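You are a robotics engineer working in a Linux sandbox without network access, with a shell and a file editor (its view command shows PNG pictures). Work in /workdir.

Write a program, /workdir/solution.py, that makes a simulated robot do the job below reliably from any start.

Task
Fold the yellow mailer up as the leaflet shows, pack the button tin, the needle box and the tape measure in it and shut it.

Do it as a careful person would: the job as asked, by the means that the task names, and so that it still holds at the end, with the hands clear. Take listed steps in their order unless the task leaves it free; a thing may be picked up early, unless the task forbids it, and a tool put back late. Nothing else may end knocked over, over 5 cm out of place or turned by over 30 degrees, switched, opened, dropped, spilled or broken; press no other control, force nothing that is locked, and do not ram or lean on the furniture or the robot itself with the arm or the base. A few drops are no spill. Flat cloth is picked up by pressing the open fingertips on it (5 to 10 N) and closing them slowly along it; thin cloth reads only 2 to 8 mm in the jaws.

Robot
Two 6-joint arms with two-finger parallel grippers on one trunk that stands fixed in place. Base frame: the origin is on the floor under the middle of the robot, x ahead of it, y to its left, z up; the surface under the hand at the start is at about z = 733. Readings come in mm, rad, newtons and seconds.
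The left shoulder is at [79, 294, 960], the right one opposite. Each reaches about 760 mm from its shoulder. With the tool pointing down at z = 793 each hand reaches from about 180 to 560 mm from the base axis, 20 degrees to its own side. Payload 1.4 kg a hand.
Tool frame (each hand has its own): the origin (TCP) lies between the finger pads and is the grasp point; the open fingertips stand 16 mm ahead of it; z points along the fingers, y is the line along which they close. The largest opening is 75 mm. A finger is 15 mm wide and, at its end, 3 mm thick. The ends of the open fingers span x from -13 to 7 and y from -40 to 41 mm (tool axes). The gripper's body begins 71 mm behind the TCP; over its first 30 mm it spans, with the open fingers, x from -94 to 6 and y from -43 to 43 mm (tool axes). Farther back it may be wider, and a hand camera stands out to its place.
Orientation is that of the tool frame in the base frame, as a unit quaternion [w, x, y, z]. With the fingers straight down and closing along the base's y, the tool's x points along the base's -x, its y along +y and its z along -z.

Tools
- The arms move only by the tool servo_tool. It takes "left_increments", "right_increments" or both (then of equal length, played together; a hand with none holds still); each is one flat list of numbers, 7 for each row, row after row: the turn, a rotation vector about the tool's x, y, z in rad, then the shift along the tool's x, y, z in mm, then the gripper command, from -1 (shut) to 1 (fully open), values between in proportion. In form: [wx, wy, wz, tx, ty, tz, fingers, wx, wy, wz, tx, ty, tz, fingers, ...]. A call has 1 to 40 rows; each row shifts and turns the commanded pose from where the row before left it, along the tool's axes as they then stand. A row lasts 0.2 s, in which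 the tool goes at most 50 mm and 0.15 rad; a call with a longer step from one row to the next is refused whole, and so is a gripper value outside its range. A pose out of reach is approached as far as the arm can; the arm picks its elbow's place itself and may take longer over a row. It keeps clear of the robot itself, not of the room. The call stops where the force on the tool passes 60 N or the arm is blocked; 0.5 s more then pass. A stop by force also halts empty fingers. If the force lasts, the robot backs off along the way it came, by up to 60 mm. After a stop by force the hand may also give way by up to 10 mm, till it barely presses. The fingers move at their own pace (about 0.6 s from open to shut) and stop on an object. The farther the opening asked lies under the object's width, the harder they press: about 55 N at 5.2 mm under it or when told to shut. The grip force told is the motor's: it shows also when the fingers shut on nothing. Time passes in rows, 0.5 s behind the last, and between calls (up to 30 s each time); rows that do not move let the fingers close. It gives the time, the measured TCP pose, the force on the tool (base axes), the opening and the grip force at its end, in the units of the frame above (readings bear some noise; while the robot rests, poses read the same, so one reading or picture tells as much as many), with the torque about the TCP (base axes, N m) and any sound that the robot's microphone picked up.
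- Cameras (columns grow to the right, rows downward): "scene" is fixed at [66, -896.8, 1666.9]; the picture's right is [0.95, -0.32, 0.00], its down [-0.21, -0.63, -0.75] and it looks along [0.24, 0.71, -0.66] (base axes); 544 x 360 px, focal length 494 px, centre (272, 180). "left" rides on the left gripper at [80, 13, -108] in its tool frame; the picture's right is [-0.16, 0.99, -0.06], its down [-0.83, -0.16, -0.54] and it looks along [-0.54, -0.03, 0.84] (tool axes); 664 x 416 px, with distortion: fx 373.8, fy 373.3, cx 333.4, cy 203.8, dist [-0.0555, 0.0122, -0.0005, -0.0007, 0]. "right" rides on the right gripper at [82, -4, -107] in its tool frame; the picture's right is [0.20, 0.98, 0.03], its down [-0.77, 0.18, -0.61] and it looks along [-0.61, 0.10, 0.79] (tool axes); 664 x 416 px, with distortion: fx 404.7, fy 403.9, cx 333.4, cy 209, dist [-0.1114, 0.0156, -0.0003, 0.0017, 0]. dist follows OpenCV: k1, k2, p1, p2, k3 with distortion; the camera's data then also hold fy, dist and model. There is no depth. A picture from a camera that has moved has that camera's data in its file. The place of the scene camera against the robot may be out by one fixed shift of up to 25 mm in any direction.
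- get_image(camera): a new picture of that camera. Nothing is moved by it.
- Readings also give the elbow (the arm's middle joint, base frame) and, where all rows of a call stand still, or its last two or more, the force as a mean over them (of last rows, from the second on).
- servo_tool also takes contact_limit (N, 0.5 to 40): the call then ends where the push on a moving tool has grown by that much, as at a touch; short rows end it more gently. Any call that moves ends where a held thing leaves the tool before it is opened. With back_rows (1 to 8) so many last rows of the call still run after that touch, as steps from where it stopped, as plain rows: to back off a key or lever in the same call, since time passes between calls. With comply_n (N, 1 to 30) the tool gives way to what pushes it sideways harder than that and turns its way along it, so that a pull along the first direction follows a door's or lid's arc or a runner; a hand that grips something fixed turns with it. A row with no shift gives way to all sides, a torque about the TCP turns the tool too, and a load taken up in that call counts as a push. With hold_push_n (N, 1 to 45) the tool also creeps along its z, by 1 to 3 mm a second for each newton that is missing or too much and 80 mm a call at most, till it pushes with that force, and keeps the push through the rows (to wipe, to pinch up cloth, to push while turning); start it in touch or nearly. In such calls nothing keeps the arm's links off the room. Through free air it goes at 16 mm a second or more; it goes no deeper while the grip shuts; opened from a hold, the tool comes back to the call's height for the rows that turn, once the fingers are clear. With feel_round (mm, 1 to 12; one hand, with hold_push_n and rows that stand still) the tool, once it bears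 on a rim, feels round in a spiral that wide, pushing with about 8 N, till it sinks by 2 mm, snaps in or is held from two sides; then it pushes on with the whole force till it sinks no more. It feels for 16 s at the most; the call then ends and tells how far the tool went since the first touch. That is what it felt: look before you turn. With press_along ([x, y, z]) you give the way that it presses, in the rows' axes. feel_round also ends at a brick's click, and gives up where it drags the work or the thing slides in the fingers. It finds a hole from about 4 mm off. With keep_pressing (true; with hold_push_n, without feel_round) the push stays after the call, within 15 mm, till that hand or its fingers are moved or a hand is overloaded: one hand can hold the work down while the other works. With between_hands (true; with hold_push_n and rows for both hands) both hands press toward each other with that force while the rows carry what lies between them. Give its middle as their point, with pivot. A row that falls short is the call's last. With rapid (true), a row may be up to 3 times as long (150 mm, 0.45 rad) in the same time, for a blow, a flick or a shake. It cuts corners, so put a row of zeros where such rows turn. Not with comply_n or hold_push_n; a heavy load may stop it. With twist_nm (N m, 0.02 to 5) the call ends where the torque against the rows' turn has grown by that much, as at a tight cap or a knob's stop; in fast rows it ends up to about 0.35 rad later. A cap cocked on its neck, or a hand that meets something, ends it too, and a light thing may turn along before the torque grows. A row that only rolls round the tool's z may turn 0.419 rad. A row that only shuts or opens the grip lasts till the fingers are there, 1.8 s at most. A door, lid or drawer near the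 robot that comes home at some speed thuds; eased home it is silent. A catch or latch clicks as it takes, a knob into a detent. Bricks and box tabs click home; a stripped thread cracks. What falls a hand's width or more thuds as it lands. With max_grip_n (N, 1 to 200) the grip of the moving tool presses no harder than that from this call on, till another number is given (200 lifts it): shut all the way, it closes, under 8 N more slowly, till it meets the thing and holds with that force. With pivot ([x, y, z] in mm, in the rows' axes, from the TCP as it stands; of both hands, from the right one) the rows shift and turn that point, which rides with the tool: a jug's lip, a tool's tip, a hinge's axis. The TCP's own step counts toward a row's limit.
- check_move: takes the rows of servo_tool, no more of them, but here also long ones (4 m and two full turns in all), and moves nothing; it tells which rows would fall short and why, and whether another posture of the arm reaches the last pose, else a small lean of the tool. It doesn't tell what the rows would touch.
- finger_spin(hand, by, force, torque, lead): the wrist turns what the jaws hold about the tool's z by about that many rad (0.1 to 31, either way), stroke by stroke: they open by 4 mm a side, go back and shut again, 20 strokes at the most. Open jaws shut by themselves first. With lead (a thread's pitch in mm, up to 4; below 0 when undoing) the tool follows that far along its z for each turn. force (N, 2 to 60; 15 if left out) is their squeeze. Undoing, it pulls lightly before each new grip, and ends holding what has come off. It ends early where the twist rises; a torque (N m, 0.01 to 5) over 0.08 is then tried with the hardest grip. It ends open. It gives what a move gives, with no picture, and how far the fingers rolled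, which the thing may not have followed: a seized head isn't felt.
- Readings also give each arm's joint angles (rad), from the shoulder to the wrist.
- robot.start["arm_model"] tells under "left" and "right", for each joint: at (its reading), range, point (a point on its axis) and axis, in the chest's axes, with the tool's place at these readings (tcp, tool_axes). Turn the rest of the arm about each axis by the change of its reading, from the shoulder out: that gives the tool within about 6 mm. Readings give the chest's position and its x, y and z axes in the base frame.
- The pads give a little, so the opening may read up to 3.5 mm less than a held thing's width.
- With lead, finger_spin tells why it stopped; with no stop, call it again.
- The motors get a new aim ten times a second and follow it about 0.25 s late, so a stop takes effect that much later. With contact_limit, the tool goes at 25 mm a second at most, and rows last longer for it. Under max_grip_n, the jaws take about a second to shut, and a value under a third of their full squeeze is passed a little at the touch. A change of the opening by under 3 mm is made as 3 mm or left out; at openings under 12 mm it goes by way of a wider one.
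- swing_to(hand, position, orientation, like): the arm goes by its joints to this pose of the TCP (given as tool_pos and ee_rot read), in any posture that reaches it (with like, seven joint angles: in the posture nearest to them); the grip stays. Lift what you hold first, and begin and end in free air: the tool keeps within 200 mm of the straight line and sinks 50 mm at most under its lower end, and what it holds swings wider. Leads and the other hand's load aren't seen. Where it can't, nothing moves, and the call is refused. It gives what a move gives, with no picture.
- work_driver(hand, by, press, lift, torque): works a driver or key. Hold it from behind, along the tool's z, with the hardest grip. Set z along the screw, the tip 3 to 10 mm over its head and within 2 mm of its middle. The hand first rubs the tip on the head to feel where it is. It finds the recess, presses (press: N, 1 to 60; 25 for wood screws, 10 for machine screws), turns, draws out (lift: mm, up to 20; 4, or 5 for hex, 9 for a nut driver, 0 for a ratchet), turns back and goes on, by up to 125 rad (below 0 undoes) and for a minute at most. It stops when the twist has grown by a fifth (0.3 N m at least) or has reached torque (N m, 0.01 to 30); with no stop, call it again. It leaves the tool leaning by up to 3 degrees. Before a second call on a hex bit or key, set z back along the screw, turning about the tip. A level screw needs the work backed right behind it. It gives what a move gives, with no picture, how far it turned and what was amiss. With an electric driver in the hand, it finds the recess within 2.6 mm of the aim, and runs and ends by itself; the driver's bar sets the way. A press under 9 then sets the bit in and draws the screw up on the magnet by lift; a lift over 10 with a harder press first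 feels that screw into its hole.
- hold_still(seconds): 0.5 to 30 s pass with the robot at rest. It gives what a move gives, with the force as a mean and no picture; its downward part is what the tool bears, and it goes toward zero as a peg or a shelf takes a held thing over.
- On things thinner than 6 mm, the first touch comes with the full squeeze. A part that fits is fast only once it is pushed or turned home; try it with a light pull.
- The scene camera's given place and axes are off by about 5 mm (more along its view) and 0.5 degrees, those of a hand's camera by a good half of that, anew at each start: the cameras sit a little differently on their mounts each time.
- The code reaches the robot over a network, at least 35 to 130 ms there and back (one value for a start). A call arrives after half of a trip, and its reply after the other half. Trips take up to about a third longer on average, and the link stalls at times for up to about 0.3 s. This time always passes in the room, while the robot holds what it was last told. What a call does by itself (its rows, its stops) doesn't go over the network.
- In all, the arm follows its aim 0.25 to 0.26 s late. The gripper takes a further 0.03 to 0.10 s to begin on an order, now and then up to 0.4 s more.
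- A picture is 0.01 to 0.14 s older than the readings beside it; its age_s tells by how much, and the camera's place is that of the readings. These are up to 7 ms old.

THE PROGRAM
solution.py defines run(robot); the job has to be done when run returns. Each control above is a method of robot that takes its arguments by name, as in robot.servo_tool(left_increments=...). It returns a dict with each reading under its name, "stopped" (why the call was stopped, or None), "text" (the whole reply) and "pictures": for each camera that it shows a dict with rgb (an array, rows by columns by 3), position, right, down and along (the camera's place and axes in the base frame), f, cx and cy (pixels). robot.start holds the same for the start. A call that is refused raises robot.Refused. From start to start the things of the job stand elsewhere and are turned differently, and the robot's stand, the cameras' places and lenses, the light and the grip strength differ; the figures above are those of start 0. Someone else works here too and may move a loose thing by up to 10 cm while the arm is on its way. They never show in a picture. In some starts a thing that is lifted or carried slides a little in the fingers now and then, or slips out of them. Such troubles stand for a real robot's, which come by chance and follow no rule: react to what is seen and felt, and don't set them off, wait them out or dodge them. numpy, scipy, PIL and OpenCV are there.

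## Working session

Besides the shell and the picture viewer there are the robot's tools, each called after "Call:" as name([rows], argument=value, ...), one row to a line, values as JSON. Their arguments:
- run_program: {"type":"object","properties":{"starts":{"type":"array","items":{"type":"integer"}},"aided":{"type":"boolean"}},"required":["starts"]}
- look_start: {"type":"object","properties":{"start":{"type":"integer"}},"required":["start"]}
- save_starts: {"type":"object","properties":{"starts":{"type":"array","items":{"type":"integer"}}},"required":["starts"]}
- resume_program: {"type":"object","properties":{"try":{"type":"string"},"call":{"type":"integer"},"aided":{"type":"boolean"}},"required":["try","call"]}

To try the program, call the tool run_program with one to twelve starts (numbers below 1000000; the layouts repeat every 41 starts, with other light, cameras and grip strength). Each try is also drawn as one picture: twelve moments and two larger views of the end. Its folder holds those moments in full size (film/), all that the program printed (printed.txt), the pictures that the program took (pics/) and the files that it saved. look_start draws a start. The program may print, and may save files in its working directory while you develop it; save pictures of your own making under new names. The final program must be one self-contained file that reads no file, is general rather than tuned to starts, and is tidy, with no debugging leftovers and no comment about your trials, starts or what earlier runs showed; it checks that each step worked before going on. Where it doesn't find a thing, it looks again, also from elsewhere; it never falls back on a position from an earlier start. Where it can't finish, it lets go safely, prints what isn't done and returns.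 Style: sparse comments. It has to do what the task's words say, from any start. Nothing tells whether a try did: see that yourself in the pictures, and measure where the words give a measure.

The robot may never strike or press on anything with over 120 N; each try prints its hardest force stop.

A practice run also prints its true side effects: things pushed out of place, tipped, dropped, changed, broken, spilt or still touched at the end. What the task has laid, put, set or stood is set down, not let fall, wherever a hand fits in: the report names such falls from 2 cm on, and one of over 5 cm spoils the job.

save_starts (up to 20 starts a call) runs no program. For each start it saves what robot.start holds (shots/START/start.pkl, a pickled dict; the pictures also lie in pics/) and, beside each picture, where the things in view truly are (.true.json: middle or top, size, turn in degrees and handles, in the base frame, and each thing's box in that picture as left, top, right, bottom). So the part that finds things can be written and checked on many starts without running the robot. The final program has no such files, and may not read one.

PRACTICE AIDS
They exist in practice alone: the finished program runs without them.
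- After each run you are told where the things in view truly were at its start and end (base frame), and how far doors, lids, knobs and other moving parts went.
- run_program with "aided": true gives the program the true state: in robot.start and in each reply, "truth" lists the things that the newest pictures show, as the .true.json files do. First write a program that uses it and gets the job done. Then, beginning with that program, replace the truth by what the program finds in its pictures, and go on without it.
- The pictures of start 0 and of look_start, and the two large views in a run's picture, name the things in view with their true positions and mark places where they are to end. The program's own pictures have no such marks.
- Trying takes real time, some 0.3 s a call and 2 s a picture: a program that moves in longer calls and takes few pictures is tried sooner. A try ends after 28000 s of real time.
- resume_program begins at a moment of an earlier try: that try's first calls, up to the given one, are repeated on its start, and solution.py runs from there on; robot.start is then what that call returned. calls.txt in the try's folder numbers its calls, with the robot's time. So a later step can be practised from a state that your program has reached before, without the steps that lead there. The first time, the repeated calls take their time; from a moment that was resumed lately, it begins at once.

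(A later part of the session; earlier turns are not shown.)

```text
start 61: the program ran to its end; ended at 1349 s after 884 calls; force stops 0; side effects: none; picture: runs/140_start61/film.png
truly, at the start (base frame, mm): yellow mailer middle [475.0, -38.0, 734.0], turned -60.0 degrees; button tin middle [456.0, -369.0, 744.0], turned 11.0 degrees; yellow mailer inside top [479.0, -36.0, 735.0], turned -60.0 degrees; needle box middle [430.0, 236.0, 741.0], turned -154.0 degrees; tape measure middle [365.0, 388.0, 741.0], turned -61.0 degrees; yellow mailer left inner wall middle [381.0, 124.0, 734.0], turned to 0.0 degrees (shut 90.0, open 0.0); yellow mailer left wall top middle [396.0, 98.0, 734.0], turned to 0.0 degrees (shut 90.0, open 0.0); yellow mailer left front ear middle [341.0, 24.0, 734.0], turned to -0.0 degrees (shut 90.0, open 0.0); yellow mailer left outer wall middle [412.0, 71.0, 734.0], turned to -0.0 degrees (shut 90.0, open 0.0); yellow mailer left back ear middle [488.0, 110.0, 734.0], turned to 0.0 degrees (shut 90.0, open 0.0); yellow mailer front wall middle [401.0, -81.0, 734.0], turned to 0.0 degrees (shut 90.0, open 0.0); yellow mailer left lid wing middle [571.0, 142.0, 734.0], turned to 0.0 degrees (shut 90.0, open 0.0); yellow mailer back wall middle [550.0, 6.0, 734.0], turned to -0.0 degrees (shut 90.0, open 0.0); yellow mailer lid middle [624.0, 49.0, 734.0], turned to -0.0 degrees (shut 90.0, open 0.0); yellow mailer right front ear middle [463.0, -185.0, 734.0], turned to -0.0 degrees (shut 90.0, open 0.0)
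truly, at the end (base frame, mm): yellow mailer middle [409.0, 0.0, 734.0], turned -81.0 degrees; yellow mailer left wall top middle [393.0, 94.0, 788.0], turned to 92.7 degrees (shut 90.0, open 0.0); yellow mailer right wall top middle [424.0, -94.0, 788.0], turned to 93.2 degrees (shut 90.0, open 0.0); yellow mailer left outer wall middle [393.0, 97.0, 761.0], turned to 89.5 degrees (shut 90.0, open 0.0); yellow mailer left lid wing middle [394.0, 86.0, 766.0], turned to 88.9 degrees (shut 90.0, open 0.0); yellow mailer left inner wall middle [394.0, 90.0, 761.0], turned to 86.6 degrees (shut 90.0, open 0.0); yellow mailer right outer wall middle [425.0, -97.0, 761.0], turned to 89.5 degrees (shut 90.0, open 0.0); yellow mailer right lid wing middle [423.0, -86.0, 766.0], turned to 88.9 degrees (shut 90.0, open 0.0); yellow mailer right inner wall middle [423.0, -90.0, 761.0], turned to 86.1 degrees (shut 90.0, open 0.0); yellow mailer lid middle [409.0, 0.0, 786.0], turned to 91.1 degrees (shut 90.0, open 0.0); yellow mailer front wall middle [350.0, -10.0, 761.0], turned to 89.2 degrees (shut 90.0, open 0.0); yellow mailer tuck flap middle [353.0, -9.0, 760.0], turned to 88.4 degrees (shut 90.0, open 0.0); yellow mailer back wall middle [466.0, 9.0, 761.0], turned to 91.2 degrees (shut 90.0, open 0.0)
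truly, parts that move: yellow mailer left inner wall turns from 90 (shut) to 0 (open) degrees: 0 at the start, 0 to 110.4 on the way, 86.6 at the end; yellow mailer left wall top turns from 90 (shut) to 0 (open) degrees: 0 at the start, 0 to 99.6 on the way, 92.7 at the end; yellow mailer left front ear turns from 90 (shut) to 0 (open) degrees: -0 at the start, -26 to 148.5 on the way, 89.5 at the end; yellow mailer left outer wall turns from 90 (shut) to 0 (open) degrees: -0 at the start, -0 to 90.5 on the way, 89.5 at the end; yellow mailer left back ear turns from 90 (shut) to 0 (open) degrees: 0 at the start, 0 to 151.2 on the way, 89.5 at the end; yellow mailer front wall turns from 90 (shut) to 0 (open) degrees: 0 at the start, 0 to 145.5 on the way, 89.2 at the end; yellow mailer left lid wing turns from 90 (shut) to 0 (open) degrees: 0 at the start, -0.3 to 148.8 on the way, 88.9 at the end; yellow mailer back wall turns from 90 (shut) to 0 (open) degrees: -0 at the start, -0 to 91.4 on the way, 91.2 at the end

start 64: the program ran to its end; ended at 913 s after 594 calls; force stops 0; side effects: none; picture: runs/140_start64/film.png
truly, at the start (base frame, mm): yellow mailer middle [454.0, 19.0, 724.0], turned -92.0 degrees; button tin middle [665.0, 235.0, 733.0], turned -115.0 degrees; yellow mailer inside top [458.0, 19.0, 725.0], turned -92.0 degrees; needle box middle [611.0, -252.0, 732.0], turned 27.0 degrees; tape measure middle [459.0, 320.0, 731.0], turned 149.0 degrees; yellow mailer right front ear middle [365.0, -100.0, 724.0], turned to -0.0 degrees (shut 90.0, open 0.0); yellow mailer front wall middle [368.0, 21.0, 724.0], turned to 0.0 degrees (shut 90.0, open 0.0); yellow mailer right outer wall middle [450.0, -107.0,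 724.0], turned to -0.0 degrees (shut 90.0, open 0.0); yellow mailer right wall top middle [449.0, -138.0, 724.0], turned to 0.0 degrees (shut 90.0, open 0.0); yellow mailer right inner wall middle [448.0, -168.0, 724.0], turned to 0.0 degrees (shut 90.0, open 0.0); yellow mailer right back ear middle [536.0, -105.0, 724.0], turned to 0.0 degrees (shut 90.0, open 0.0); yellow mailer left front ear middle [372.0, 142.0, 724.0], turned to -0.0 degrees (shut 90.0, open 0.0); yellow mailer back wall middle [541.0, 16.0, 724.0], turned to -0.0 degrees (shut 90.0, open 0.0); yellow mailer left outer wall middle [458.0, 145.0, 724.0], turned to -0.0 degrees (shut 90.0, open 0.0); yellow mailer left wall top middle [458.0, 176.0, 724.0], turned to 0.0 degrees (shut 90.0, open 0.0); yellow mailer left inner wall middle [459.0, 206.0, 724.0], turned to 0.0 degrees (shut 90.0, open 0.0)
truly, at the end (base frame, mm): yellow mailer middle [414.0, 33.0, 724.0], turned -100.0 degrees; yellow mailer inside top [418.0, 33.0, 725.0], turned -100.0 degrees; needle box middle [401.0, -383.0, 732.0], turned -15.0 degrees; tape measure middle [397.0, 392.0, 731.0], turned 159.0 degrees; yellow mailer right inner wall middle [383.0, -151.0, 724.0], turned to 0.0 degrees (shut 90.0, open 0.0); yellow mailer right wall top middle [388.0, -121.0, 724.0], turned to 0.0 degrees (shut 90.0, open 0.0); yellow mailer left front ear middle [351.0, 167.0, 724.0], turned to 0.0 degrees (shut 90.0, open 0.0); yellow mailer right front ear middle [310.0, -72.0, 724.0], turned to 0.0 degrees (shut 90.0, open 0.0); yellow mailer right outer wall middle [393.0, -91.0, 724.0], turned to 0.0 degrees (shut 90.0, open 0.0); yellow mailer left outer wall middle [435.0, 157.0, 724.0], turned to -0.0 degrees (shut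 90.0, open 0.0); yellow mailer left wall top middle [441.0, 188.0, 724.0], turned to 0.0 degrees (shut 90.0, open 0.0); yellow mailer front wall middle [329.0, 48.0, 724.0], turned to 0.0 degrees (shut 90.0, open 0.0); yellow mailer left inner wall middle [446.0, 218.0, 724.0], turned to 0.0 degrees (shut 90.0, open 0.0); yellow mailer right back ear middle [478.0, -100.0, 724.0], turned to -0.0 degrees (shut 90.0, open 0.0); yellow mailer left back ear middle [519.0, 138.0, 724.0], turned to 0.0 degrees (shut 90.0, open 0.0); yellow mailer right lid wing middle [567.0, -101.0, 724.0], turned to 0.0 degrees (shut 90.0, open 0.0)
truly, parts that move: yellow mailer right front ear turns from 90 (shut) to 0 (open) degrees: -0 at the start, -0 to -0 on the way, 0 at the end; yellow mailer front wall turns from 90 (shut) to 0 (open) degrees: 0 at the start, 0 to 0 on the way, 0 at the end; yellow mailer right outer wall turns from 90 (shut) to 0 (open) degrees: -0 at the start, -0 to -0 on the way, 0 at the end; yellow mailer right wall top turns from 90 (shut) to 0 (open) degrees: 0 at the start, 0 to 0 on the way, 0 at the end; yellow mailer right inner wall turns from 90 (shut) to 0 (open) degrees: 0 at the start, 0 to 0 on the way, 0 at the end; yellow mailer right back ear turns from 90 (shut) to 0 (open) degrees: 0 at the start, 0 to 0 on the way, -0 at the end; yellow mailer left front ear turns from 90 (shut) to 0 (open) degrees: -0 at the start, -0 to -0 on the way, 0 at the end; yellow mailer back wall turns from 90 (shut) to 0 (open) degrees: -0 at the start, -0 to -0 on the way, -0 at the end

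start 67: the program ran to its end; ended at 1461 s after 938 calls; force stops 0; side effects: none; picture: runs/140_start67/film.png
truly, at the start (base frame, mm): yellow mailer middle [464.0, -137.0, 726.0], turned -95.0 degrees; button tin middle [641.0, 183.0, 736.0], turned -126.0 degrees; yellow mailer inside top [468.0, -138.0, 728.0], turned -95.0 degrees; needle box middle [386.0, 178.0, 735.0], turned 95.0 degrees; tape measure middle [560.0, -345.0, 734.0], turned -160.0 degrees; yellow mailer left front ear middle [390.0, -9.0, 726.0], turned to -0.0 degrees (shut 90.0, open 0.0); yellow mailer left inner wall middle [481.0, 49.0, 726.0], turned to 0.0 degrees (shut 90.0, open 0.0); yellow mailer left wall top middle [479.0, 19.0, 726.0], turned to 0.0 degrees (shut 90.0, open 0.0); yellow mailer left outer wall middle [476.0, -12.0, 726.0], turned to -0.0 degrees (shut 90.0, open 0.0); yellow mailer front wall middle [378.0, -129.0, 726.0], turned to 0.0 degrees (shut 90.0, open 0.0); yellow mailer right front ear middle [368.0, -250.0, 726.0], turned to -0.0 degrees (shut 90.0, open 0.0); yellow mailer left back ear middle [560.0, -25.0, 726.0], turned to 0.0 degrees (shut 90.0, open 0.0); yellow mailer right outer wall middle [452.0, -263.0, 726.0], turned to -0.0 degrees (shut 90.0, open 0.0); yellow mailer right wall top middle [449.0, -294.0, 726.0], turned to 0.0 degrees (shut 90.0, open 0.0); yellow mailer right inner wall middle [446.0, -324.0, 726.0], turned to 0.0 degrees (shut 90.0, open 0.0); yellow mailer right back ear middle [537.0, -266.0, 726.0], turned to 0.0 degrees (shut 90.0, open 0.0)
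truly, at the end (base frame, mm): yellow mailer middle [400.0, 1.0, 726.0], turned -81.0 degrees; yellow mailer left wall top middle [386.0, 95.0, 781.0], turned to 93.6 degrees (shut 90.0, open 0.0); yellow mailer right wall top middle [414.0, -93.0, 781.0], turned to 92.9 degrees (shut 90.0, open 0.0); yellow mailer left outer wall middle [385.0, 99.0, 754.0], turned to 89.5 degrees (shut 90.0, open 0.0); yellow mailer left lid wing middle [386.0, 88.0, 759.0], turned to 88.9 degrees (shut 90.0, open 0.0); yellow mailer left inner wall middle [386.0, 92.0, 754.0], turned to 85.6 degrees (shut 90.0, open 0.0); yellow mailer right outer wall middle [414.0, -96.0, 754.0], turned to 89.5 degrees (shut 90.0, open 0.0); yellow mailer right lid wing middle [412.0, -85.0, 759.0], turned to 88.9 degrees (shut 90.0, open 0.0); yellow mailer right inner wall middle [413.0, -89.0, 754.0], turned to 86.3 degrees (shut 90.0, open 0.0); yellow mailer lid middle [400.0, 1.0, 779.0], turned to 91.0 degrees (shut 90.0, open 0.0); yellow mailer front wall middle [341.0, -8.0, 753.0], turned to 89.1 degrees (shut 90.0, open 0.0); yellow mailer tuck flap middle [344.0, -7.0, 752.0], turned to 88.5 degrees (shut 90.0, open 0.0); yellow mailer back wall middle [457.0, 10.0, 754.0], turned to 91.3 degrees (shut 90.0, open 0.0)
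truly, parts that move: yellow mailer left front ear turns from 90 (shut) to 0 (open) degrees: -0 at the start, -27.9 to 152 on the way, 89.5 at the end; yellow mailer left inner wall turns from 90 (shut) to 0 (open) degrees: 0 at the start, 0 to 101.3 on the way, 85.6 at the end; yellow mailer left wall top turns from 90 (shut) to 0 (open) degrees: 0 at the start, 0 to 99.8 on the way, 93.6 at the end; yellow mailer left outer wall turns from 90 (shut) to 0 (open) degrees: -0 at the start, -0 to 90.5 on the way, 89.5 at the end; yellow mailer front wall turns from 90 (shut) to 0 (open) degrees: 0 at the start, 0 to 146.3 on the way, 89.1 at the end; yellow mailer right front ear turns from 90 (shut) to 0 (open) degrees: -0 at the start, -27.9 to 155.2 on the way, 89.5 at the end; yellow mailer left back ear turns from 90 (shut) to 0 (open) degrees: 0 at the start, 0 to 151.1 on the way, 89.5 at the end; yellow mailer right outer wall turns from 90 (shut) to 0 (open) degrees: -0 at the start, -0 to 90.5 on the way, 89.5 at the end

start 70: the program ran to its end; ended at 1513 s after 983 calls; force stops 0; side effects: none; picture: runs/140_start70/film.png
truly, at the start (base frame, mm): yellow mailer middle [432.0, 101.0, 732.0], turned -110.0 degrees; button tin middle [416.0, 367.0, 742.0], turned 147.0 degrees; yellow mailer inside top [436.0, 100.0, 733.0], turned -110.0 degrees; needle box middle [629.0, 323.0, 740.0], turned -43.0 degrees; tape measure middle [568.0, -173.0, 740.0], turned 109.0 degrees; yellow mailer right inner wall middle [369.0, -75.0, 732.0], turned to 0.0 degrees (shut 90.0, open 0.0); yellow mailer right wall top middle [380.0, -47.0, 732.0], turned to 0.0 degrees (shut 90.0, open 0.0); yellow mailer left front ear middle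 [393.0, 243.0, 732.0], turned to -0.0 degrees (shut 90.0, open 0.0); yellow mailer right outer wall middle [390.0, -18.0, 732.0], turned to -0.0 degrees (shut 90.0, open 0.0); yellow mailer right front ear middle [312.0, 16.0, 732.0], turned to -0.0 degrees (shut 90.0, open 0.0); yellow mailer front wall middle [351.0, 130.0, 732.0], turned to 0.0 degrees (shut 90.0, open 0.0); yellow mailer right back ear middle [472.0, -42.0, 732.0], turned to 0.0 degrees (shut 90.0, open 0.0); yellow mailer left outer wall middle [475.0, 220.0, 732.0], turned to -0.0 degrees (shut 90.0, open 0.0); yellow mailer left wall top middle [485.0, 249.0, 732.0], turned to 0.0 degrees (shut 90.0, open 0.0); yellow mailer left inner wall middle [496.0, 277.0, 732.0], turned to 0.0 degrees (shut 90.0, open 0.0); yellow mailer left back ear middle [553.0, 186.0, 732.0], turned to 0.0 degrees (shut 90.0, open 0.0)
truly, at the end (base frame, mm): yellow mailer middle [400.0, -1.0, 732.0], turned -88.0 degrees; yellow mailer right wall top middle [403.0, -96.0, 787.0], turned to 92.2 degrees (shut 90.0, open 0.0); yellow mailer left wall top middle [398.0, 94.0, 787.0], turned to 92.6 degrees (shut 90.0, open 0.0); yellow mailer right outer wall middle [403.0, -99.0, 760.0], turned to 89.5 degrees (shut 90.0, open 0.0); yellow mailer left outer wall middle [398.0, 98.0, 760.0], turned to 89.5 degrees (shut 90.0, open 0.0); yellow mailer right lid wing middle [403.0, -87.0, 765.0], turned to 90.6 degrees (shut 90.0, open 0.0); yellow mailer left lid wing middle [398.0, 87.0, 765.0], turned to 88.9 degrees (shut 90.0, open 0.0); yellow mailer right inner wall middle [403.0, -92.0, 760.0], turned to 87.0 degrees (shut 90.0, open 0.0); yellow mailer left inner wall middle [398.0, 91.0, 760.0], turned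 to 86.6 degrees (shut 90.0, open 0.0); yellow mailer lid middle [401.0, -1.0, 785.0], turned to 91.2 degrees (shut 90.0, open 0.0); yellow mailer front wall middle [341.0, -3.0, 759.0], turned to 89.3 degrees (shut 90.0, open 0.0); yellow mailer tuck flap middle [344.0, -2.0, 758.0], turned to 88.3 degrees (shut 90.0, open 0.0); yellow mailer back wall middle [459.0, 1.0, 760.0], turned to 91.1 degrees (shut 90.0, open 0.0)
truly, parts that move: yellow mailer right inner wall turns from 90 (shut) to 0 (open) degrees: 0 at the start, 0 to 110.3 on the way, 87 at the end; yellow mailer right wall top turns from 90 (shut) to 0 (open) degrees: 0 at the start, 0 to 99.7 on the way, 92.2 at the end; yellow mailer left front ear turns from 90 (shut) to 0 (open) degrees: -0 at the start, -29.6 to 157.9 on the way, 89.5 at the end; yellow mailer right outer wall turns from 90 (shut) to 0 (open) degrees: -0 at the start, -0 to 90.6 on the way, 89.5 at the end; yellow mailer right front ear turns from 90 (shut) to 0 (open) degrees: -0 at the start, -29.6 to 154.8 on the way, 89.5 at the end; yellow mailer front wall turns from 90 (shut) to 0 (open) degrees: 0 at the start, 0 to 147.2 on the way, 89.3 at the end; yellow mailer right back ear turns from 90 (shut) to 0 (open) degrees: 0 at the start, 0 to 153 on the way, 89.5 at the end; yellow mailer left outer wall turns from 90 (shut) to 0 (open) degrees: -0 at the start, -0 to 90.5 on the way, 89.5 at the end

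start 72: the program ran to its end; ended at 1484 s after 974 calls; force stops 0; side effects: none; picture: runs/140_start72/film.png
truly, at the start (base frame, mm): yellow mailer middle [488.0, -145.0, 732.0], turned -14.0 degrees; button tin middle [350.0, 88.0, 742.0], turned -85.0 degrees; yellow mailer inside top [489.0, -141.0, 733.0], turned -14.0 degrees; needle box middle [510.0, 225.0, 740.0], turned -21.0 degrees; tape measure middle [667.0, -408.0, 740.0], turned 61.0 degrees; yellow mailer left inner wall middle [306.0, -99.0, 732.0], turned to -0.0 degrees (shut 90.0, open 0.0); yellow mailer left wall top middle [336.0, -106.0, 732.0], turned to -0.0 degrees (shut 90.0, open 0.0); yellow mailer left front ear middle [350.0, -198.0, 732.0], turned to -0.0 degrees (shut 90.0, open 0.0); yellow mailer left outer wall middle [365.0, -114.0, 732.0], turned to -0.0 degrees (shut 90.0, open 0.0); yellow mailer left back ear middle [391.0, -32.0, 732.0], turned to 0.0 degrees (shut 90.0, open 0.0); yellow mailer front wall middle [467.0, -228.0, 732.0], turned to 0.0 degrees (shut 90.0, open 0.0); yellow mailer back wall middle [509.0, -60.0, 732.0], turned to -0.0 degrees (shut 90.0, open 0.0); yellow mailer left lid wing middle [426.0, 49.0, 732.0], turned to 0.0 degrees (shut 90.0, open 0.0); yellow mailer lid middle [529.0, 22.0, 732.0], turned to -0.0 degrees (shut 90.0, open 0.0); yellow mailer right front ear middle [584.0, -257.0, 732.0], turned to -0.0 degrees (shut 90.0, open 0.0); yellow mailer right outer wall middle [610.0, -175.0, 732.0], turned to -0.0 degrees (shut 90.0, open 0.0)
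truly, at the end (base frame, mm): yellow mailer middle [409.0, -9.0, 732.0], turned -89.0 degrees; yellow mailer right wall top middle [411.0, -105.0, 787.0], turned to 91.9 degrees (shut 90.0, open 0.0); yellow mailer left wall top middle [407.0, 86.0, 787.0], turned to 93.5 degrees (shut 90.0, open 0.0); yellow mailer right outer wall middle [411.0, -108.0, 760.0], turned to 89.5 degrees (shut 90.0, open 0.0); yellow mailer left outer wall middle [407.0, 89.0, 760.0], turned to 89.5 degrees (shut 90.0, open 0.0); yellow mailer right lid wing middle [411.0, -97.0, 764.0], turned to 88.9 degrees (shut 90.0, open 0.0); yellow mailer left lid wing middle [407.0, 78.0, 764.0], turned to 88.9 degrees (shut 90.0, open 0.0); yellow mailer right inner wall middle [411.0, -101.0, 760.0], turned to 87.4 degrees (shut 90.0, open 0.0); yellow mailer left inner wall middle [407.0, 82.0, 759.0], turned to 85.7 degrees (shut 90.0, open 0.0); yellow mailer lid middle [409.0, -9.0, 784.0], turned to 91.3 degrees (shut 90.0, open 0.0); yellow mailer front wall middle [350.0, -11.0, 759.0], turned to 89.3 degrees (shut 90.0, open 0.0); yellow mailer back wall middle [467.0, -8.0, 759.0], turned to 91.0 degrees (shut 90.0, open 0.0)
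truly, parts that move: yellow mailer left inner wall turns from 90 (shut) to 0 (open) degrees: -0 at the start, -0 to 108.5 on the way, 85.7 at the end; yellow mailer left wall top turns from 90 (shut) to 0 (open) degrees: -0 at the start, -0 to 99.5 on the way, 93.5 at the end; yellow mailer left front ear turns from 90 (shut) to 0 (open) degrees: -0 at the start, -27.4 to 149.6 on the way, 89.5 at the end; yellow mailer left outer wall turns from 90 (shut) to 0 (open) degrees: -0 at the start, -0 to 90.5 on the way, 89.5 at the end; yellow mailer left back ear turns from 90 (shut) to 0 (open) degrees: 0 at the start, 0 to 149.2 on the way, 89.5 at the end; yellow mailer front wall turns from 90 (shut) to 0 (open) degrees: 0 at the start, 0 to 146 on the way, 89.3 at the end; yellow mailer back wall turns from 90 (shut) to 0 (open) degrees: -0 at the start, -0 to 91.4 on the way, 91 at the end; yellow mailer left lid wing turns from 90 (shut) to 0 (open) degrees: 0 at the start, -0.6 to 149.1 on the way, 88.9 at the end

start 74: the program ran to its end; ended at 1511 s after 980 calls; force stops 0; side effects: none; picture: runs/140_start74/film.png
truly, at the start (base frame, mm): yellow mailer middle [445.0, 46.0, 734.0], turned 112.0 degrees; button tin middle [295.0, 260.0, 744.0], turned -126.0 degrees; yellow mailer inside top [442.0, 45.0, 736.0], turned 112.0 degrees; needle box middle [654.0, 234.0, 742.0], turned 177.0 degrees; tape measure middle [501.0, -258.0, 742.0], turned -91.0 degrees; yellow mailer left lid wing middle [324.0, -117.0, 734.0], turned to 0.0 degrees (shut 90.0, open 0.0); yellow mailer lid middle [286.0, -17.0, 734.0], turned to -0.0 degrees (shut 90.0, open 0.0); yellow mailer back wall middle [365.0, 14.0, 734.0], turned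 to -0.0 degrees (shut 90.0, open 0.0); yellow mailer left back ear middle [411.0, -97.0, 734.0], turned to 0.0 degrees (shut 90.0, open 0.0); yellow mailer tuck flap middle [211.0, -47.0, 734.0], turned to -0.0 degrees (shut 90.0, open 0.0); yellow mailer right inner wall middle [376.0, 220.0, 734.0], turned to 0.0 degrees (shut 90.0, open 0.0); yellow mailer right wall top middle [387.0, 192.0, 734.0], turned to 0.0 degrees (shut 90.0, open 0.0); yellow mailer right outer wall middle [399.0, 163.0, 734.0], turned to -0.0 degrees (shut 90.0, open 0.0); yellow mailer right back ear middle [321.0, 127.0, 734.0], turned to 0.0 degrees (shut 90.0, open 0.0); yellow mailer right lid wing middle [245.0, 82.0, 734.0], turned to 0.0 degrees (shut 90.0, open 0.0); yellow mailer left outer wall middle [492.0, -71.0, 734.0], turned to -0.0 degrees (shut 90.0, open 0.0)
truly, at the end (base frame, mm): yellow mailer middle [402.0, -5.0, 734.0], turned -87.0 degrees; yellow mailer left wall top middle [397.0, 90.0, 789.0], turned to 93.6 degrees (shut 90.0, open 0.0); yellow mailer right wall top middle [407.0, -100.0, 789.0], turned to 91.7 degrees (shut 90.0, open 0.0); yellow mailer left outer wall middle [396.0, 94.0, 762.0], turned to 89.5 degrees (shut 90.0, open 0.0); yellow mailer right outer wall middle [408.0, -103.0, 762.0], turned to 89.5 degrees (shut 90.0, open 0.0); yellow mailer right lid wing middle [407.0, -92.0, 767.0], turned to 88.9 degrees (shut 90.0, open 0.0); yellow mailer left inner wall middle [397.0, 86.0, 762.0], turned to 85.7 degrees (shut 90.0, open 0.0); yellow mailer right inner wall middle [407.0, -96.0, 762.0], turned to 87.6 degrees (shut 90.0, open 0.0); yellow mailer lid middle [403.0, -5.0, 787.0], turned to 91.4 degrees (shut 90.0, open 0.0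); yellow mailer front wall middle [343.0, -8.0, 762.0], turned to 89.3 degrees (shut 90.0, open 0.0); yellow mailer tuck flap middle [346.0, -8.0, 761.0], turned to 88.1 degrees (shut 90.0, open 0.0); yellow mailer back wall middle [460.0, -2.0, 762.0], turned to 90.9 degrees (shut 90.0, open 0.0)
truly, parts that move: yellow mailer left lid wing turns from 90 (shut) to 0 (open) degrees: 0 at the start, -0.6 to 150.7 on the way, 88.9 at the end; yellow mailer lid turns from 90 (shut) to 0 (open) degrees: -0 at the start, -2.4 to 91.4 on the way, 91.4 at the end; yellow mailer back wall turns from 90 (shut) to 0 (open) degrees: -0 at the start, -0 to 91.4 on the way, 90.9 at the end; yellow mailer left back ear turns from 90 (shut) to 0 (open) degrees: 0 at the start, 0 to 152.1 on the way, 89.5 at the end; yellow mailer tuck flap turns from 90 (shut) to 0 (open) degrees: -0 at the start, -0.2 to 106.1 on the way, 88.1 at the end; yellow mailer right inner wall turns from 90 (shut) to 0 (open) degrees: 0 at the start, 0 to 109.4 on the way, 87.6 at the end; yellow mailer right wall top turns from 90 (shut) to 0 (open) degrees: 0 at the start, 0 to 99.5 on the way, 91.7 at the end; yellow mailer right outer wall turns from 90 (shut) to 0 (open) degrees: -0 at the start, -0 to 90.5 on the way, 89.5 at the end

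start 75: the program ran to its end; ended at 1518 s after 994 calls; force stops 0; side effects: none; picture: runs/140_start75/film.png
truly, at the start (base frame, mm): yellow mailer middle [385.0, 0.0, 736.0], turned -97.0 degrees; button tin middle [548.0, 224.0, 746.0], turned 153.0 degrees; yellow mailer inside top [389.0, 0.0, 738.0], turned -97.0 degrees; needle box middle [536.0, 289.0, 745.0], turned -170.0 degrees; tape measure middle [483.0, -292.0, 744.0], turned 131.0 degrees; yellow mailer right front ear middle [286.0, -110.0, 736.0], turned to -0.0 degrees (shut 90.0, open 0.0); yellow mailer right outer wall middle [370.0, -125.0, 736.0], turned to -0.0 degrees (shut 90.0, open 0.0); yellow mailer right wall top middle [367.0, -155.0, 736.0], turned to 0.0 degrees (shut 90.0, open 0.0); yellow mailer right inner wall middle [363.0, -185.0, 736.0], turned to 0.0 degrees (shut 90.0, open 0.0); yellow mailer front wall middle [299.0, 10.0, 736.0], turned to 0.0 degrees (shut 90.0, open 0.0); yellow mailer right back ear middle [455.0, -129.0, 736.0], turned to 0.0 degrees (shut 90.0, open 0.0); yellow mailer back wall middle [471.0, -9.0, 736.0], turned to -0.0 degrees (shut 90.0, open 0.0); yellow mailer right lid wing middle [544.0, -126.0, 736.0], turned to 0.0 degrees (shut 90.0, open 0.0); yellow mailer left front ear middle [314.0, 130.0, 736.0], turned to -0.0 degrees (shut 90.0, open 0.0); yellow mailer left outer wall middle [399.0, 126.0, 736.0], turned to -0.0 degrees (shut 90.0, open 0.0); yellow mailer lid middle [555.0, -19.0, 736.0], turned to -0.0 degrees (shut 90.0, open 0.0)
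truly, at the end (base frame, mm): yellow mailer middle [377.0, -9.0, 736.0], turned -92.0 degrees; yellow mailer left wall top middle [380.0, 87.0, 791.0], turned to 93.6 degrees (shut 90.0, open 0.0); yellow mailer right wall top middle [373.0, -104.0, 791.0], turned to 92.8 degrees (shut 90.0, open 0.0); yellow mailer left outer wall middle [380.0, 90.0, 764.0], turned to 89.5 degrees (shut 90.0, open 0.0); yellow mailer right outer wall middle [373.0, -107.0, 764.0], turned to 89.5 degrees (shut 90.0, open 0.0); yellow mailer left lid wing middle [380.0, 79.0, 769.0], turned to 88.9 degrees (shut 90.0, open 0.0); yellow mailer right lid wing middle [373.0, -96.0, 769.0], turned to 89.4 degrees (shut 90.0, open 0.0); yellow mailer left inner wall middle [380.0, 83.0, 764.0], turned to 85.7 degrees (shut 90.0, open 0.0); yellow mailer right inner wall middle [373.0, -100.0, 764.0], turned to 86.5 degrees (shut 90.0, open 0.0); yellow mailer lid middle [377.0, -9.0, 789.0], turned to 91.2 degrees (shut 90.0, open 0.0); yellow mailer front wall middle [317.0, -6.0, 764.0], turned to 89.3 degrees (shut 90.0, open 0.0); yellow mailer tuck flap middle [320.0, -6.0, 763.0], turned to 88.3 degrees (shut 90.0, open 0.0); yellow mailer back wall middle [435.0, -11.0, 764.0], turned to 91.1 degrees (shut 90.0, open 0.0)
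truly, parts that move: yellow mailer right front ear turns from 90 (shut) to 0 (open) degrees: -0 at the start, -27.4 to 146.3 on the way, 89.5 at the end; yellow mailer right outer wall turns from 90 (shut) to 0 (open) degrees: -0 at the start, -0 to 90.5 on the way, 89.5 at the end; yellow mailer right wall top turns from 90 (shut) to 0 (open) degrees: 0 at the start, 0 to 99.7 on the way, 92.8 at the end; yellow mailer right inner wall turns from 90 (shut) to 0 (open) degrees: 0 at the start, 0 to 109.1 on the way, 86.5 at the end; yellow mailer front wall turns from 90 (shut) to 0 (open) degrees: 0 at the start, 0 to 146 on the way, 89.3 at the end; yellow mailer right back ear turns from 90 (shut) to 0 (open) degrees: 0 at the start, 0 to 149.6 on the way, 89.5 at the end; yellow mailer back wall turns from 90 (shut) to 0 (open) degrees: -0 at the start, -0 to 91.4 on the way, 91.1 at the end; yellow mailer right lid wing turns from 90 (shut) to 0 (open) degrees: 0 at the start, 0 to 153.5 on the way, 89.4 at the end

start 80: the program ran to its end; ended at 1481 s after 979 calls; force stops 0; side effects: none; picture: runs/140_start80/film.png
truly, at the start (base frame, mm): yellow mailer middle [322.0, -16.0, 722.0], turned -4.0 degrees; button tin middle [330.0, -239.0, 733.0], turned -27.0 degrees; yellow mailer inside top [322.0, -12.0, 724.0], turned -4.0 degrees; needle box middle [427.0, 341.0, 730.0], turned 53.0 degrees; tape measure middle [234.0, 400.0, 730.0], turned -136.0 degrees; yellow mailer front wall middle [315.0, -102.0, 722.0], turned to 0.0 degrees (shut 90.0, open 0.0); yellow mailer left outer wall middle [196.0, -7.0, 722.0], turned to -0.0 degrees (shut 90.0, open 0.0); yellow mailer left front ear middle [195.0, -92.0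, 722.0], turned to -0.0 degrees (shut 90.0, open 0.0); yellow mailer left wall top middle [165.0, -4.0, 722.0], turned to -0.0 degrees (shut 90.0, open 0.0); yellow mailer back wall middle [328.0, 71.0, 722.0], turned to -0.0 degrees (shut 90.0, open 0.0); yellow mailer left back ear middle [207.0, 78.0, 722.0], turned to 0.0 degrees (shut 90.0, open 0.0); yellow mailer right outer wall middle [447.0, -25.0, 722.0], turned to -0.0 degrees (shut 90.0, open 0.0); yellow mailer right front ear middle [436.0, -110.0, 722.0], turned to -0.0 degrees (shut 90.0, open 0.0); yellow mailer lid middle [334.0, 155.0, 722.0], turned to -0.0 degrees (shut 90.0, open 0.0); yellow mailer left lid wing middle [228.0, 164.0, 722.0], turned to 0.0 degrees (shut 90.0, open 0.0); yellow mailer tuck flap middle [340.0, 236.0, 722.0], turned to -0.0 degrees (shut 90.0, open 0.0)
truly, at the end (base frame, mm): yellow mailer middle [391.0, 6.0, 722.0], turned -85.0 degrees; yellow mailer left wall top middle [382.0, 101.0, 777.0], turned to 92.7 degrees (shut 90.0, open 0.0); yellow mailer right wall top middle [399.0, -89.0, 777.0], turned to 92.6 degrees (shut 90.0, open 0.0); yellow mailer left outer wall middle [382.0, 104.0, 750.0], turned to 89.5 degrees (shut 90.0, open 0.0); yellow mailer left lid wing middle [383.0, 93.0, 755.0], turned to 88.9 degrees (shut 90.0, open 0.0); yellow mailer left inner wall middle [383.0, 97.0, 750.0], turned to 86.5 degrees (shut 90.0, open 0.0); yellow mailer right outer wall middle [399.0, -92.0, 750.0], turned to 89.5 degrees (shut 90.0, open 0.0); yellow mailer right lid wing middle [398.0, -81.0, 755.0], turned to 88.9 degrees (shut 90.0, open 0.0); yellow mailer right inner wall middle [398.0, -85.0, 750.0], turned to 86.7 degrees (shut 90.0,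 open 0.0); yellow mailer lid middle [391.0, 6.0, 775.0], turned to 91.0 degrees (shut 90.0, open 0.0); yellow mailer front wall middle [331.0, 1.0, 749.0], turned to 89.1 degrees (shut 90.0, open 0.0); yellow mailer back wall middle [449.0, 11.0, 750.0], turned to 91.3 degrees (shut 90.0, open 0.0); leaflet middle [720.0, 101.0, 853.0], turned -76.0 degrees
truly, parts that move: yellow mailer front wall turns from 90 (shut) to 0 (open) degrees: 0 at the start, 0 to 146.2 on the way, 89.1 at the end; yellow mailer left outer wall turns from 90 (shut) to 0 (open) degrees: -0 at the start, -0 to 90.5 on the way, 89.5 at the end; yellow mailer left front ear turns from 90 (shut) to 0 (open) degrees: -0 at the start, -27.9 to 166.1 on the way, 89.7 at the end; yellow mailer left wall top turns from 90 (shut) to 0 (open) degrees: -0 at the start, -0 to 99.2 on the way, 92.7 at the end; yellow mailer back wall turns from 90 (shut) to 0 (open) degrees: -0 at the start, -0 to 91.4 on the way, 91.3 at the end; yellow mailer left back ear turns from 90 (shut) to 0 (open) degrees: 0 at the start, 0 to 149.1 on the way, 89.5 at the end; yellow mailer right outer wall turns from 90 (shut) to 0 (open) degrees: -0 at the start, -0 to 90.7 on the way, 89.5 at the end; yellow mailer right front ear turns from 90 (shut) to 0 (open) degrees: -0 at the start, -27.9 to 163.3 on the way, 89.5 at the end

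start 107: the program ran to its end; ended at 1722 s after 1111 calls; force stops 0; side effects: none; picture: runs/140_start107/film.png
truly, at the start (base frame, mm): yellow mailer middle [386.0, -147.0, 728.0], turned 144.0 degrees; button tin middle [333.0, -465.0, 739.0], turned 168.0 degrees; yellow mailer inside top [384.0, -151.0, 729.0], turned 144.0 degrees; needle box middle [650.0, 72.0, 736.0], turned -107.0 degrees; tape measure middle [402.0, 143.0, 735.0], turned 77.0 degrees; yellow mailer left lid wing middle [371.0, -350.0, 728.0], turned to 0.0 degrees (shut 90.0, open 0.0); yellow mailer left back ear middle [434.0, -287.0, 728.0], turned to 0.0 degrees (shut 90.0, open 0.0); yellow mailer lid middle [286.0, -286.0, 728.0], turned to -0.0 degrees (shut 90.0, open 0.0); yellow mailer back wall middle [335.0, -217.0, 728.0], turned to -0.0 degrees (shut 90.0, open 0.0); yellow mailer tuck flap middle [238.0, -352.0, 728.0], turned to -0.0 degrees (shut 90.0, open 0.0); yellow mailer left outer wall middle [488.0, -221.0, 728.0], turned to -0.0 degrees (shut 90.0, open 0.0); yellow mailer left wall top middle [513.0, -239.0, 728.0], turned to 0.0 degrees (shut 90.0, open 0.0); yellow mailer left inner wall middle [538.0, -257.0, 728.0], turned to 0.0 degrees (shut 90.0, open 0.0); yellow mailer right lid wing middle [198.0, -224.0, 728.0], turned to 0.0 degrees (shut 90.0, open 0.0); yellow mailer left front ear middle [534.0, -149.0, 728.0], turned to -0.0 degrees (shut 90.0, open 0.0); yellow mailer right back ear middle [238.0, -145.0, 728.0], turned to 0.0 degrees (shut 90.0, open 0.0)
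truly, at the end (base frame, mm): yellow mailer middle [408.0, -9.0, 728.0], turned -91.0 degrees; yellow mailer left wall top middle [409.0, 87.0, 783.0], turned to 93.6 degrees (shut 90.0, open 0.0); yellow mailer right wall top middle [407.0, -104.0, 783.0], turned to 92.3 degrees (shut 90.0, open 0.0); yellow mailer left outer wall middle [409.0, 90.0, 755.0], turned to 89.5 degrees (shut 90.0, open 0.0); yellow mailer right outer wall middle [407.0, -107.0, 755.0], turned to 89.5 degrees (shut 90.0, open 0.0); yellow mailer right lid wing middle [407.0, -96.0, 760.0], turned to 88.9 degrees (shut 90.0, open 0.0); yellow mailer left inner wall middle [409.0, 83.0, 755.0], turned to 85.7 degrees (shut 90.0, open 0.0); yellow mailer right inner wall middle [407.0, -100.0, 755.0], turned to 87.0 degrees (shut 90.0, open 0.0); yellow mailer lid middle [408.0, -9.0, 780.0], turned to 91.0 degrees (shut 90.0, open 0.0); yellow mailer front wall middle [349.0, -8.0, 755.0], turned to 89.1 degrees (shut 90.0, open 0.0); yellow mailer tuck flap middle [352.0, -8.0, 754.0], turned to 88.5 degrees (shut 90.0, open 0.0); yellow mailer back wall middle [466.0, -9.0, 755.0], turned to 91.3 degrees (shut 90.0, open 0.0); leaflet middle [779.0, -264.0, 859.0], turned -88.0 degrees
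truly, parts that move: yellow mailer left lid wing turns from 90 (shut) to 0 (open) degrees: 0 at the start, 0 to 149.7 on the way, 88.9 at the end; yellow mailer left back ear turns from 90 (shut) to 0 (open) degrees: 0 at the start, 0 to 149.1 on the way, 89.5 at the end; yellow mailer lid turns from 90 (shut) to 0 (open) degrees: -0 at the start, -1.9 to 91 on the way, 91 at the end; yellow mailer back wall turns from 90 (shut) to 0 (open) degrees: -0 at the start, -0 to 91.4 on the way, 91.3 at the end; yellow mailer tuck flap turns from 90 (shut) to 0 (open) degrees: -0 at the start, -0.9 to 113.9 on the way, 88.5 at the end; yellow mailer left outer wall turns from 90 (shut) to 0 (open) degrees: -0 at the start, -0 to 90.5 on the way, 89.5 at the end; yellow mailer left wall top turns from 90 (shut) to 0 (open) degrees: 0 at the start, 0 to 99.4 on the way, 93.6 at the end; yellow mailer left inner wall turns from 90 (shut) to 0 (open) degrees: 0 at the start, 0 to 110.2 on the way, 85.7 at the end
```

```bash
cd /workdir; grep -v "^      resync" runs/140_start64/log.txt | cut -c1-130 | head -40; grep -h ">>" runs/140_start*/log.txt | sort | uniq -c; grep -h "seat_side+10" runs/140_start*/log.txt | grep -o "e([^)]*) P(0,0,-26)" | cut -d' ' -f1 | tr '\n' ' '
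```

```text
  50   61s survey: box(443,18,-92) err(0,0,0)
CK 0 survey call 50
  54   tape measure (440,308,727) seen (448,317,727,-2) true(448,319,731,149,0)
  59   tape measure (448,317,727) seen (447,317,727,11) true(448,319,731,149,0)
  63   tape measure (447,317,727) seen (452,317,716,11) true(448,319,731,149,0)
  82   tape measure (390,381,727) seen (387,386,727,14) true(386,391,731,159,0)
  88   needle box (588,-244,727) seen (602,-249,727,28) true(600,-253,732,27,0)
  93   needle box (602,-249,727) seen (602,-252,727,28) true(600,-253,732,27,0)
  97   needle box (602,-252,727) seen (602,-249,727,28) true(600,-253,732,27,0)
 138   needle box (393,-382,727) seen (394,-383,727,164) true(390,-384,732,-15,0)
 144   button tin (648,232,727) seen (654,229,727,0) true(654,234,733,-115,0)
 148   button tin (654,229,727) seen (664,229,720,0) true(654,234,733,-115,0)
 167   button tin (394,502,727) seen (380,499,727,5) true(377,504,733,-76,0)
 172  231s look_round 783 0.93: box(443,18,-92) err(0,1,0)
 183  250s look_round 739 0.92: box(416,16,-98) err(0,1,0)
 194  268s look_round 733 0.91: box(416,16,-98) err(0,1,0)
 205  286s look_round 754 0.92: box(410,16,-97) err(1,0,-1)
 216  305s look_round 756 0.92: box(410,15,-97) err(0,0,0)
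 227  323s look_round 757 0.92: box(408,18,-97) err(0,1,0)
 238  342s look_round 757 0.92: box(407,20,-98) err(0,1,0)
 249  360s look_round 774 0.93: box(405,23,-99) err(0,0,0)
 260  378s look_round 754 0.91: box(406,23,-99) err(0,0,0)
 271  396s look_round 762 0.92: box(406,23,-99) err(0,0,0)
 282  414s look_round 770 0.93: box(406,23,-99) err(0,0,0)
 293  433s look_round 758 0.91: box(405,23,-99) err(0,0,0)
  >> trouble: the mailer will not slide into place
 313  461s look_round 767 0.92: box(406,23,-99) err(0,0,0)
 324  479s look_round 755 0.92: box(406,23,-99) err(0,0,0)
 335  497s look_round 762 0.92: box(406,23,-99) err(0,0,0)
 346  515s look_round 754 0.92: box(405,23,-99) err(0,0,0)
 357  534s look_round 758 0.92: box(405,23,-99) err(0,0,0)
 368  552s look_round 763 0.92: box(406,23,-99) err(0,0,0)
 379  570s look_round 781 0.94: box(405,23,-99) err(0,0,0)
 390  588s look_round 774 0.93: box(406,23,-99) err(0,0,0)
 401  606s look_round 763 0.92: box(406,23,-99) err(0,0,0)
 412  624s look_round 765 0.93: box(406,23,-99) err(0,0,0)
 423  642s look_round 756 0.92: box(406,23,-99) err(0,0,0) l e(-1,-2,7) P(0,0,0) g74
 434  660s look_round 768 0.93: box(406,23,-99) err(0,0,0) l e(-1,0,9) P(0,0,0) g75
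  >> trouble: the mailer will not slide into place
 454  689s look_round 771 0.93: box(406,23,-99) err(0,1,0) l e(-1,-1,7) P(0,0,0) g75
      1   >> button tin: a move was cut short: stopped in row 3 (left hand): the held thing left the tool; the commanded pose is now the measured one
      3   >> trouble: the mailer will not slide into place
e(1,-1,-2) e(-2,-2,-2) e(-1,-2,-3) e(-1,-3,-4) e(0,-2,-3) e(0,-2,-2) e(1,-4,-4) e(1,-4,-5) e(0,-2,-4) e(-5,-3,1) e(-4,-4,1) e(-3,-4,-3) e(1,-4,-3) e(-1,-3,-3) e(-5,-5,-5) e(2,-4,-3) e(-1,-3,-4) e(1,-5,-2) e(1,-5,-3) e(1,-5,-2) e(0,-3,-2) e(2,-4,-6) e(0,-4,-3) e(1,-5,-4) e(-1,-2,-4) e(2,-3,-2) e(-3,-3,-3) e(-2,-2,-1) 
```

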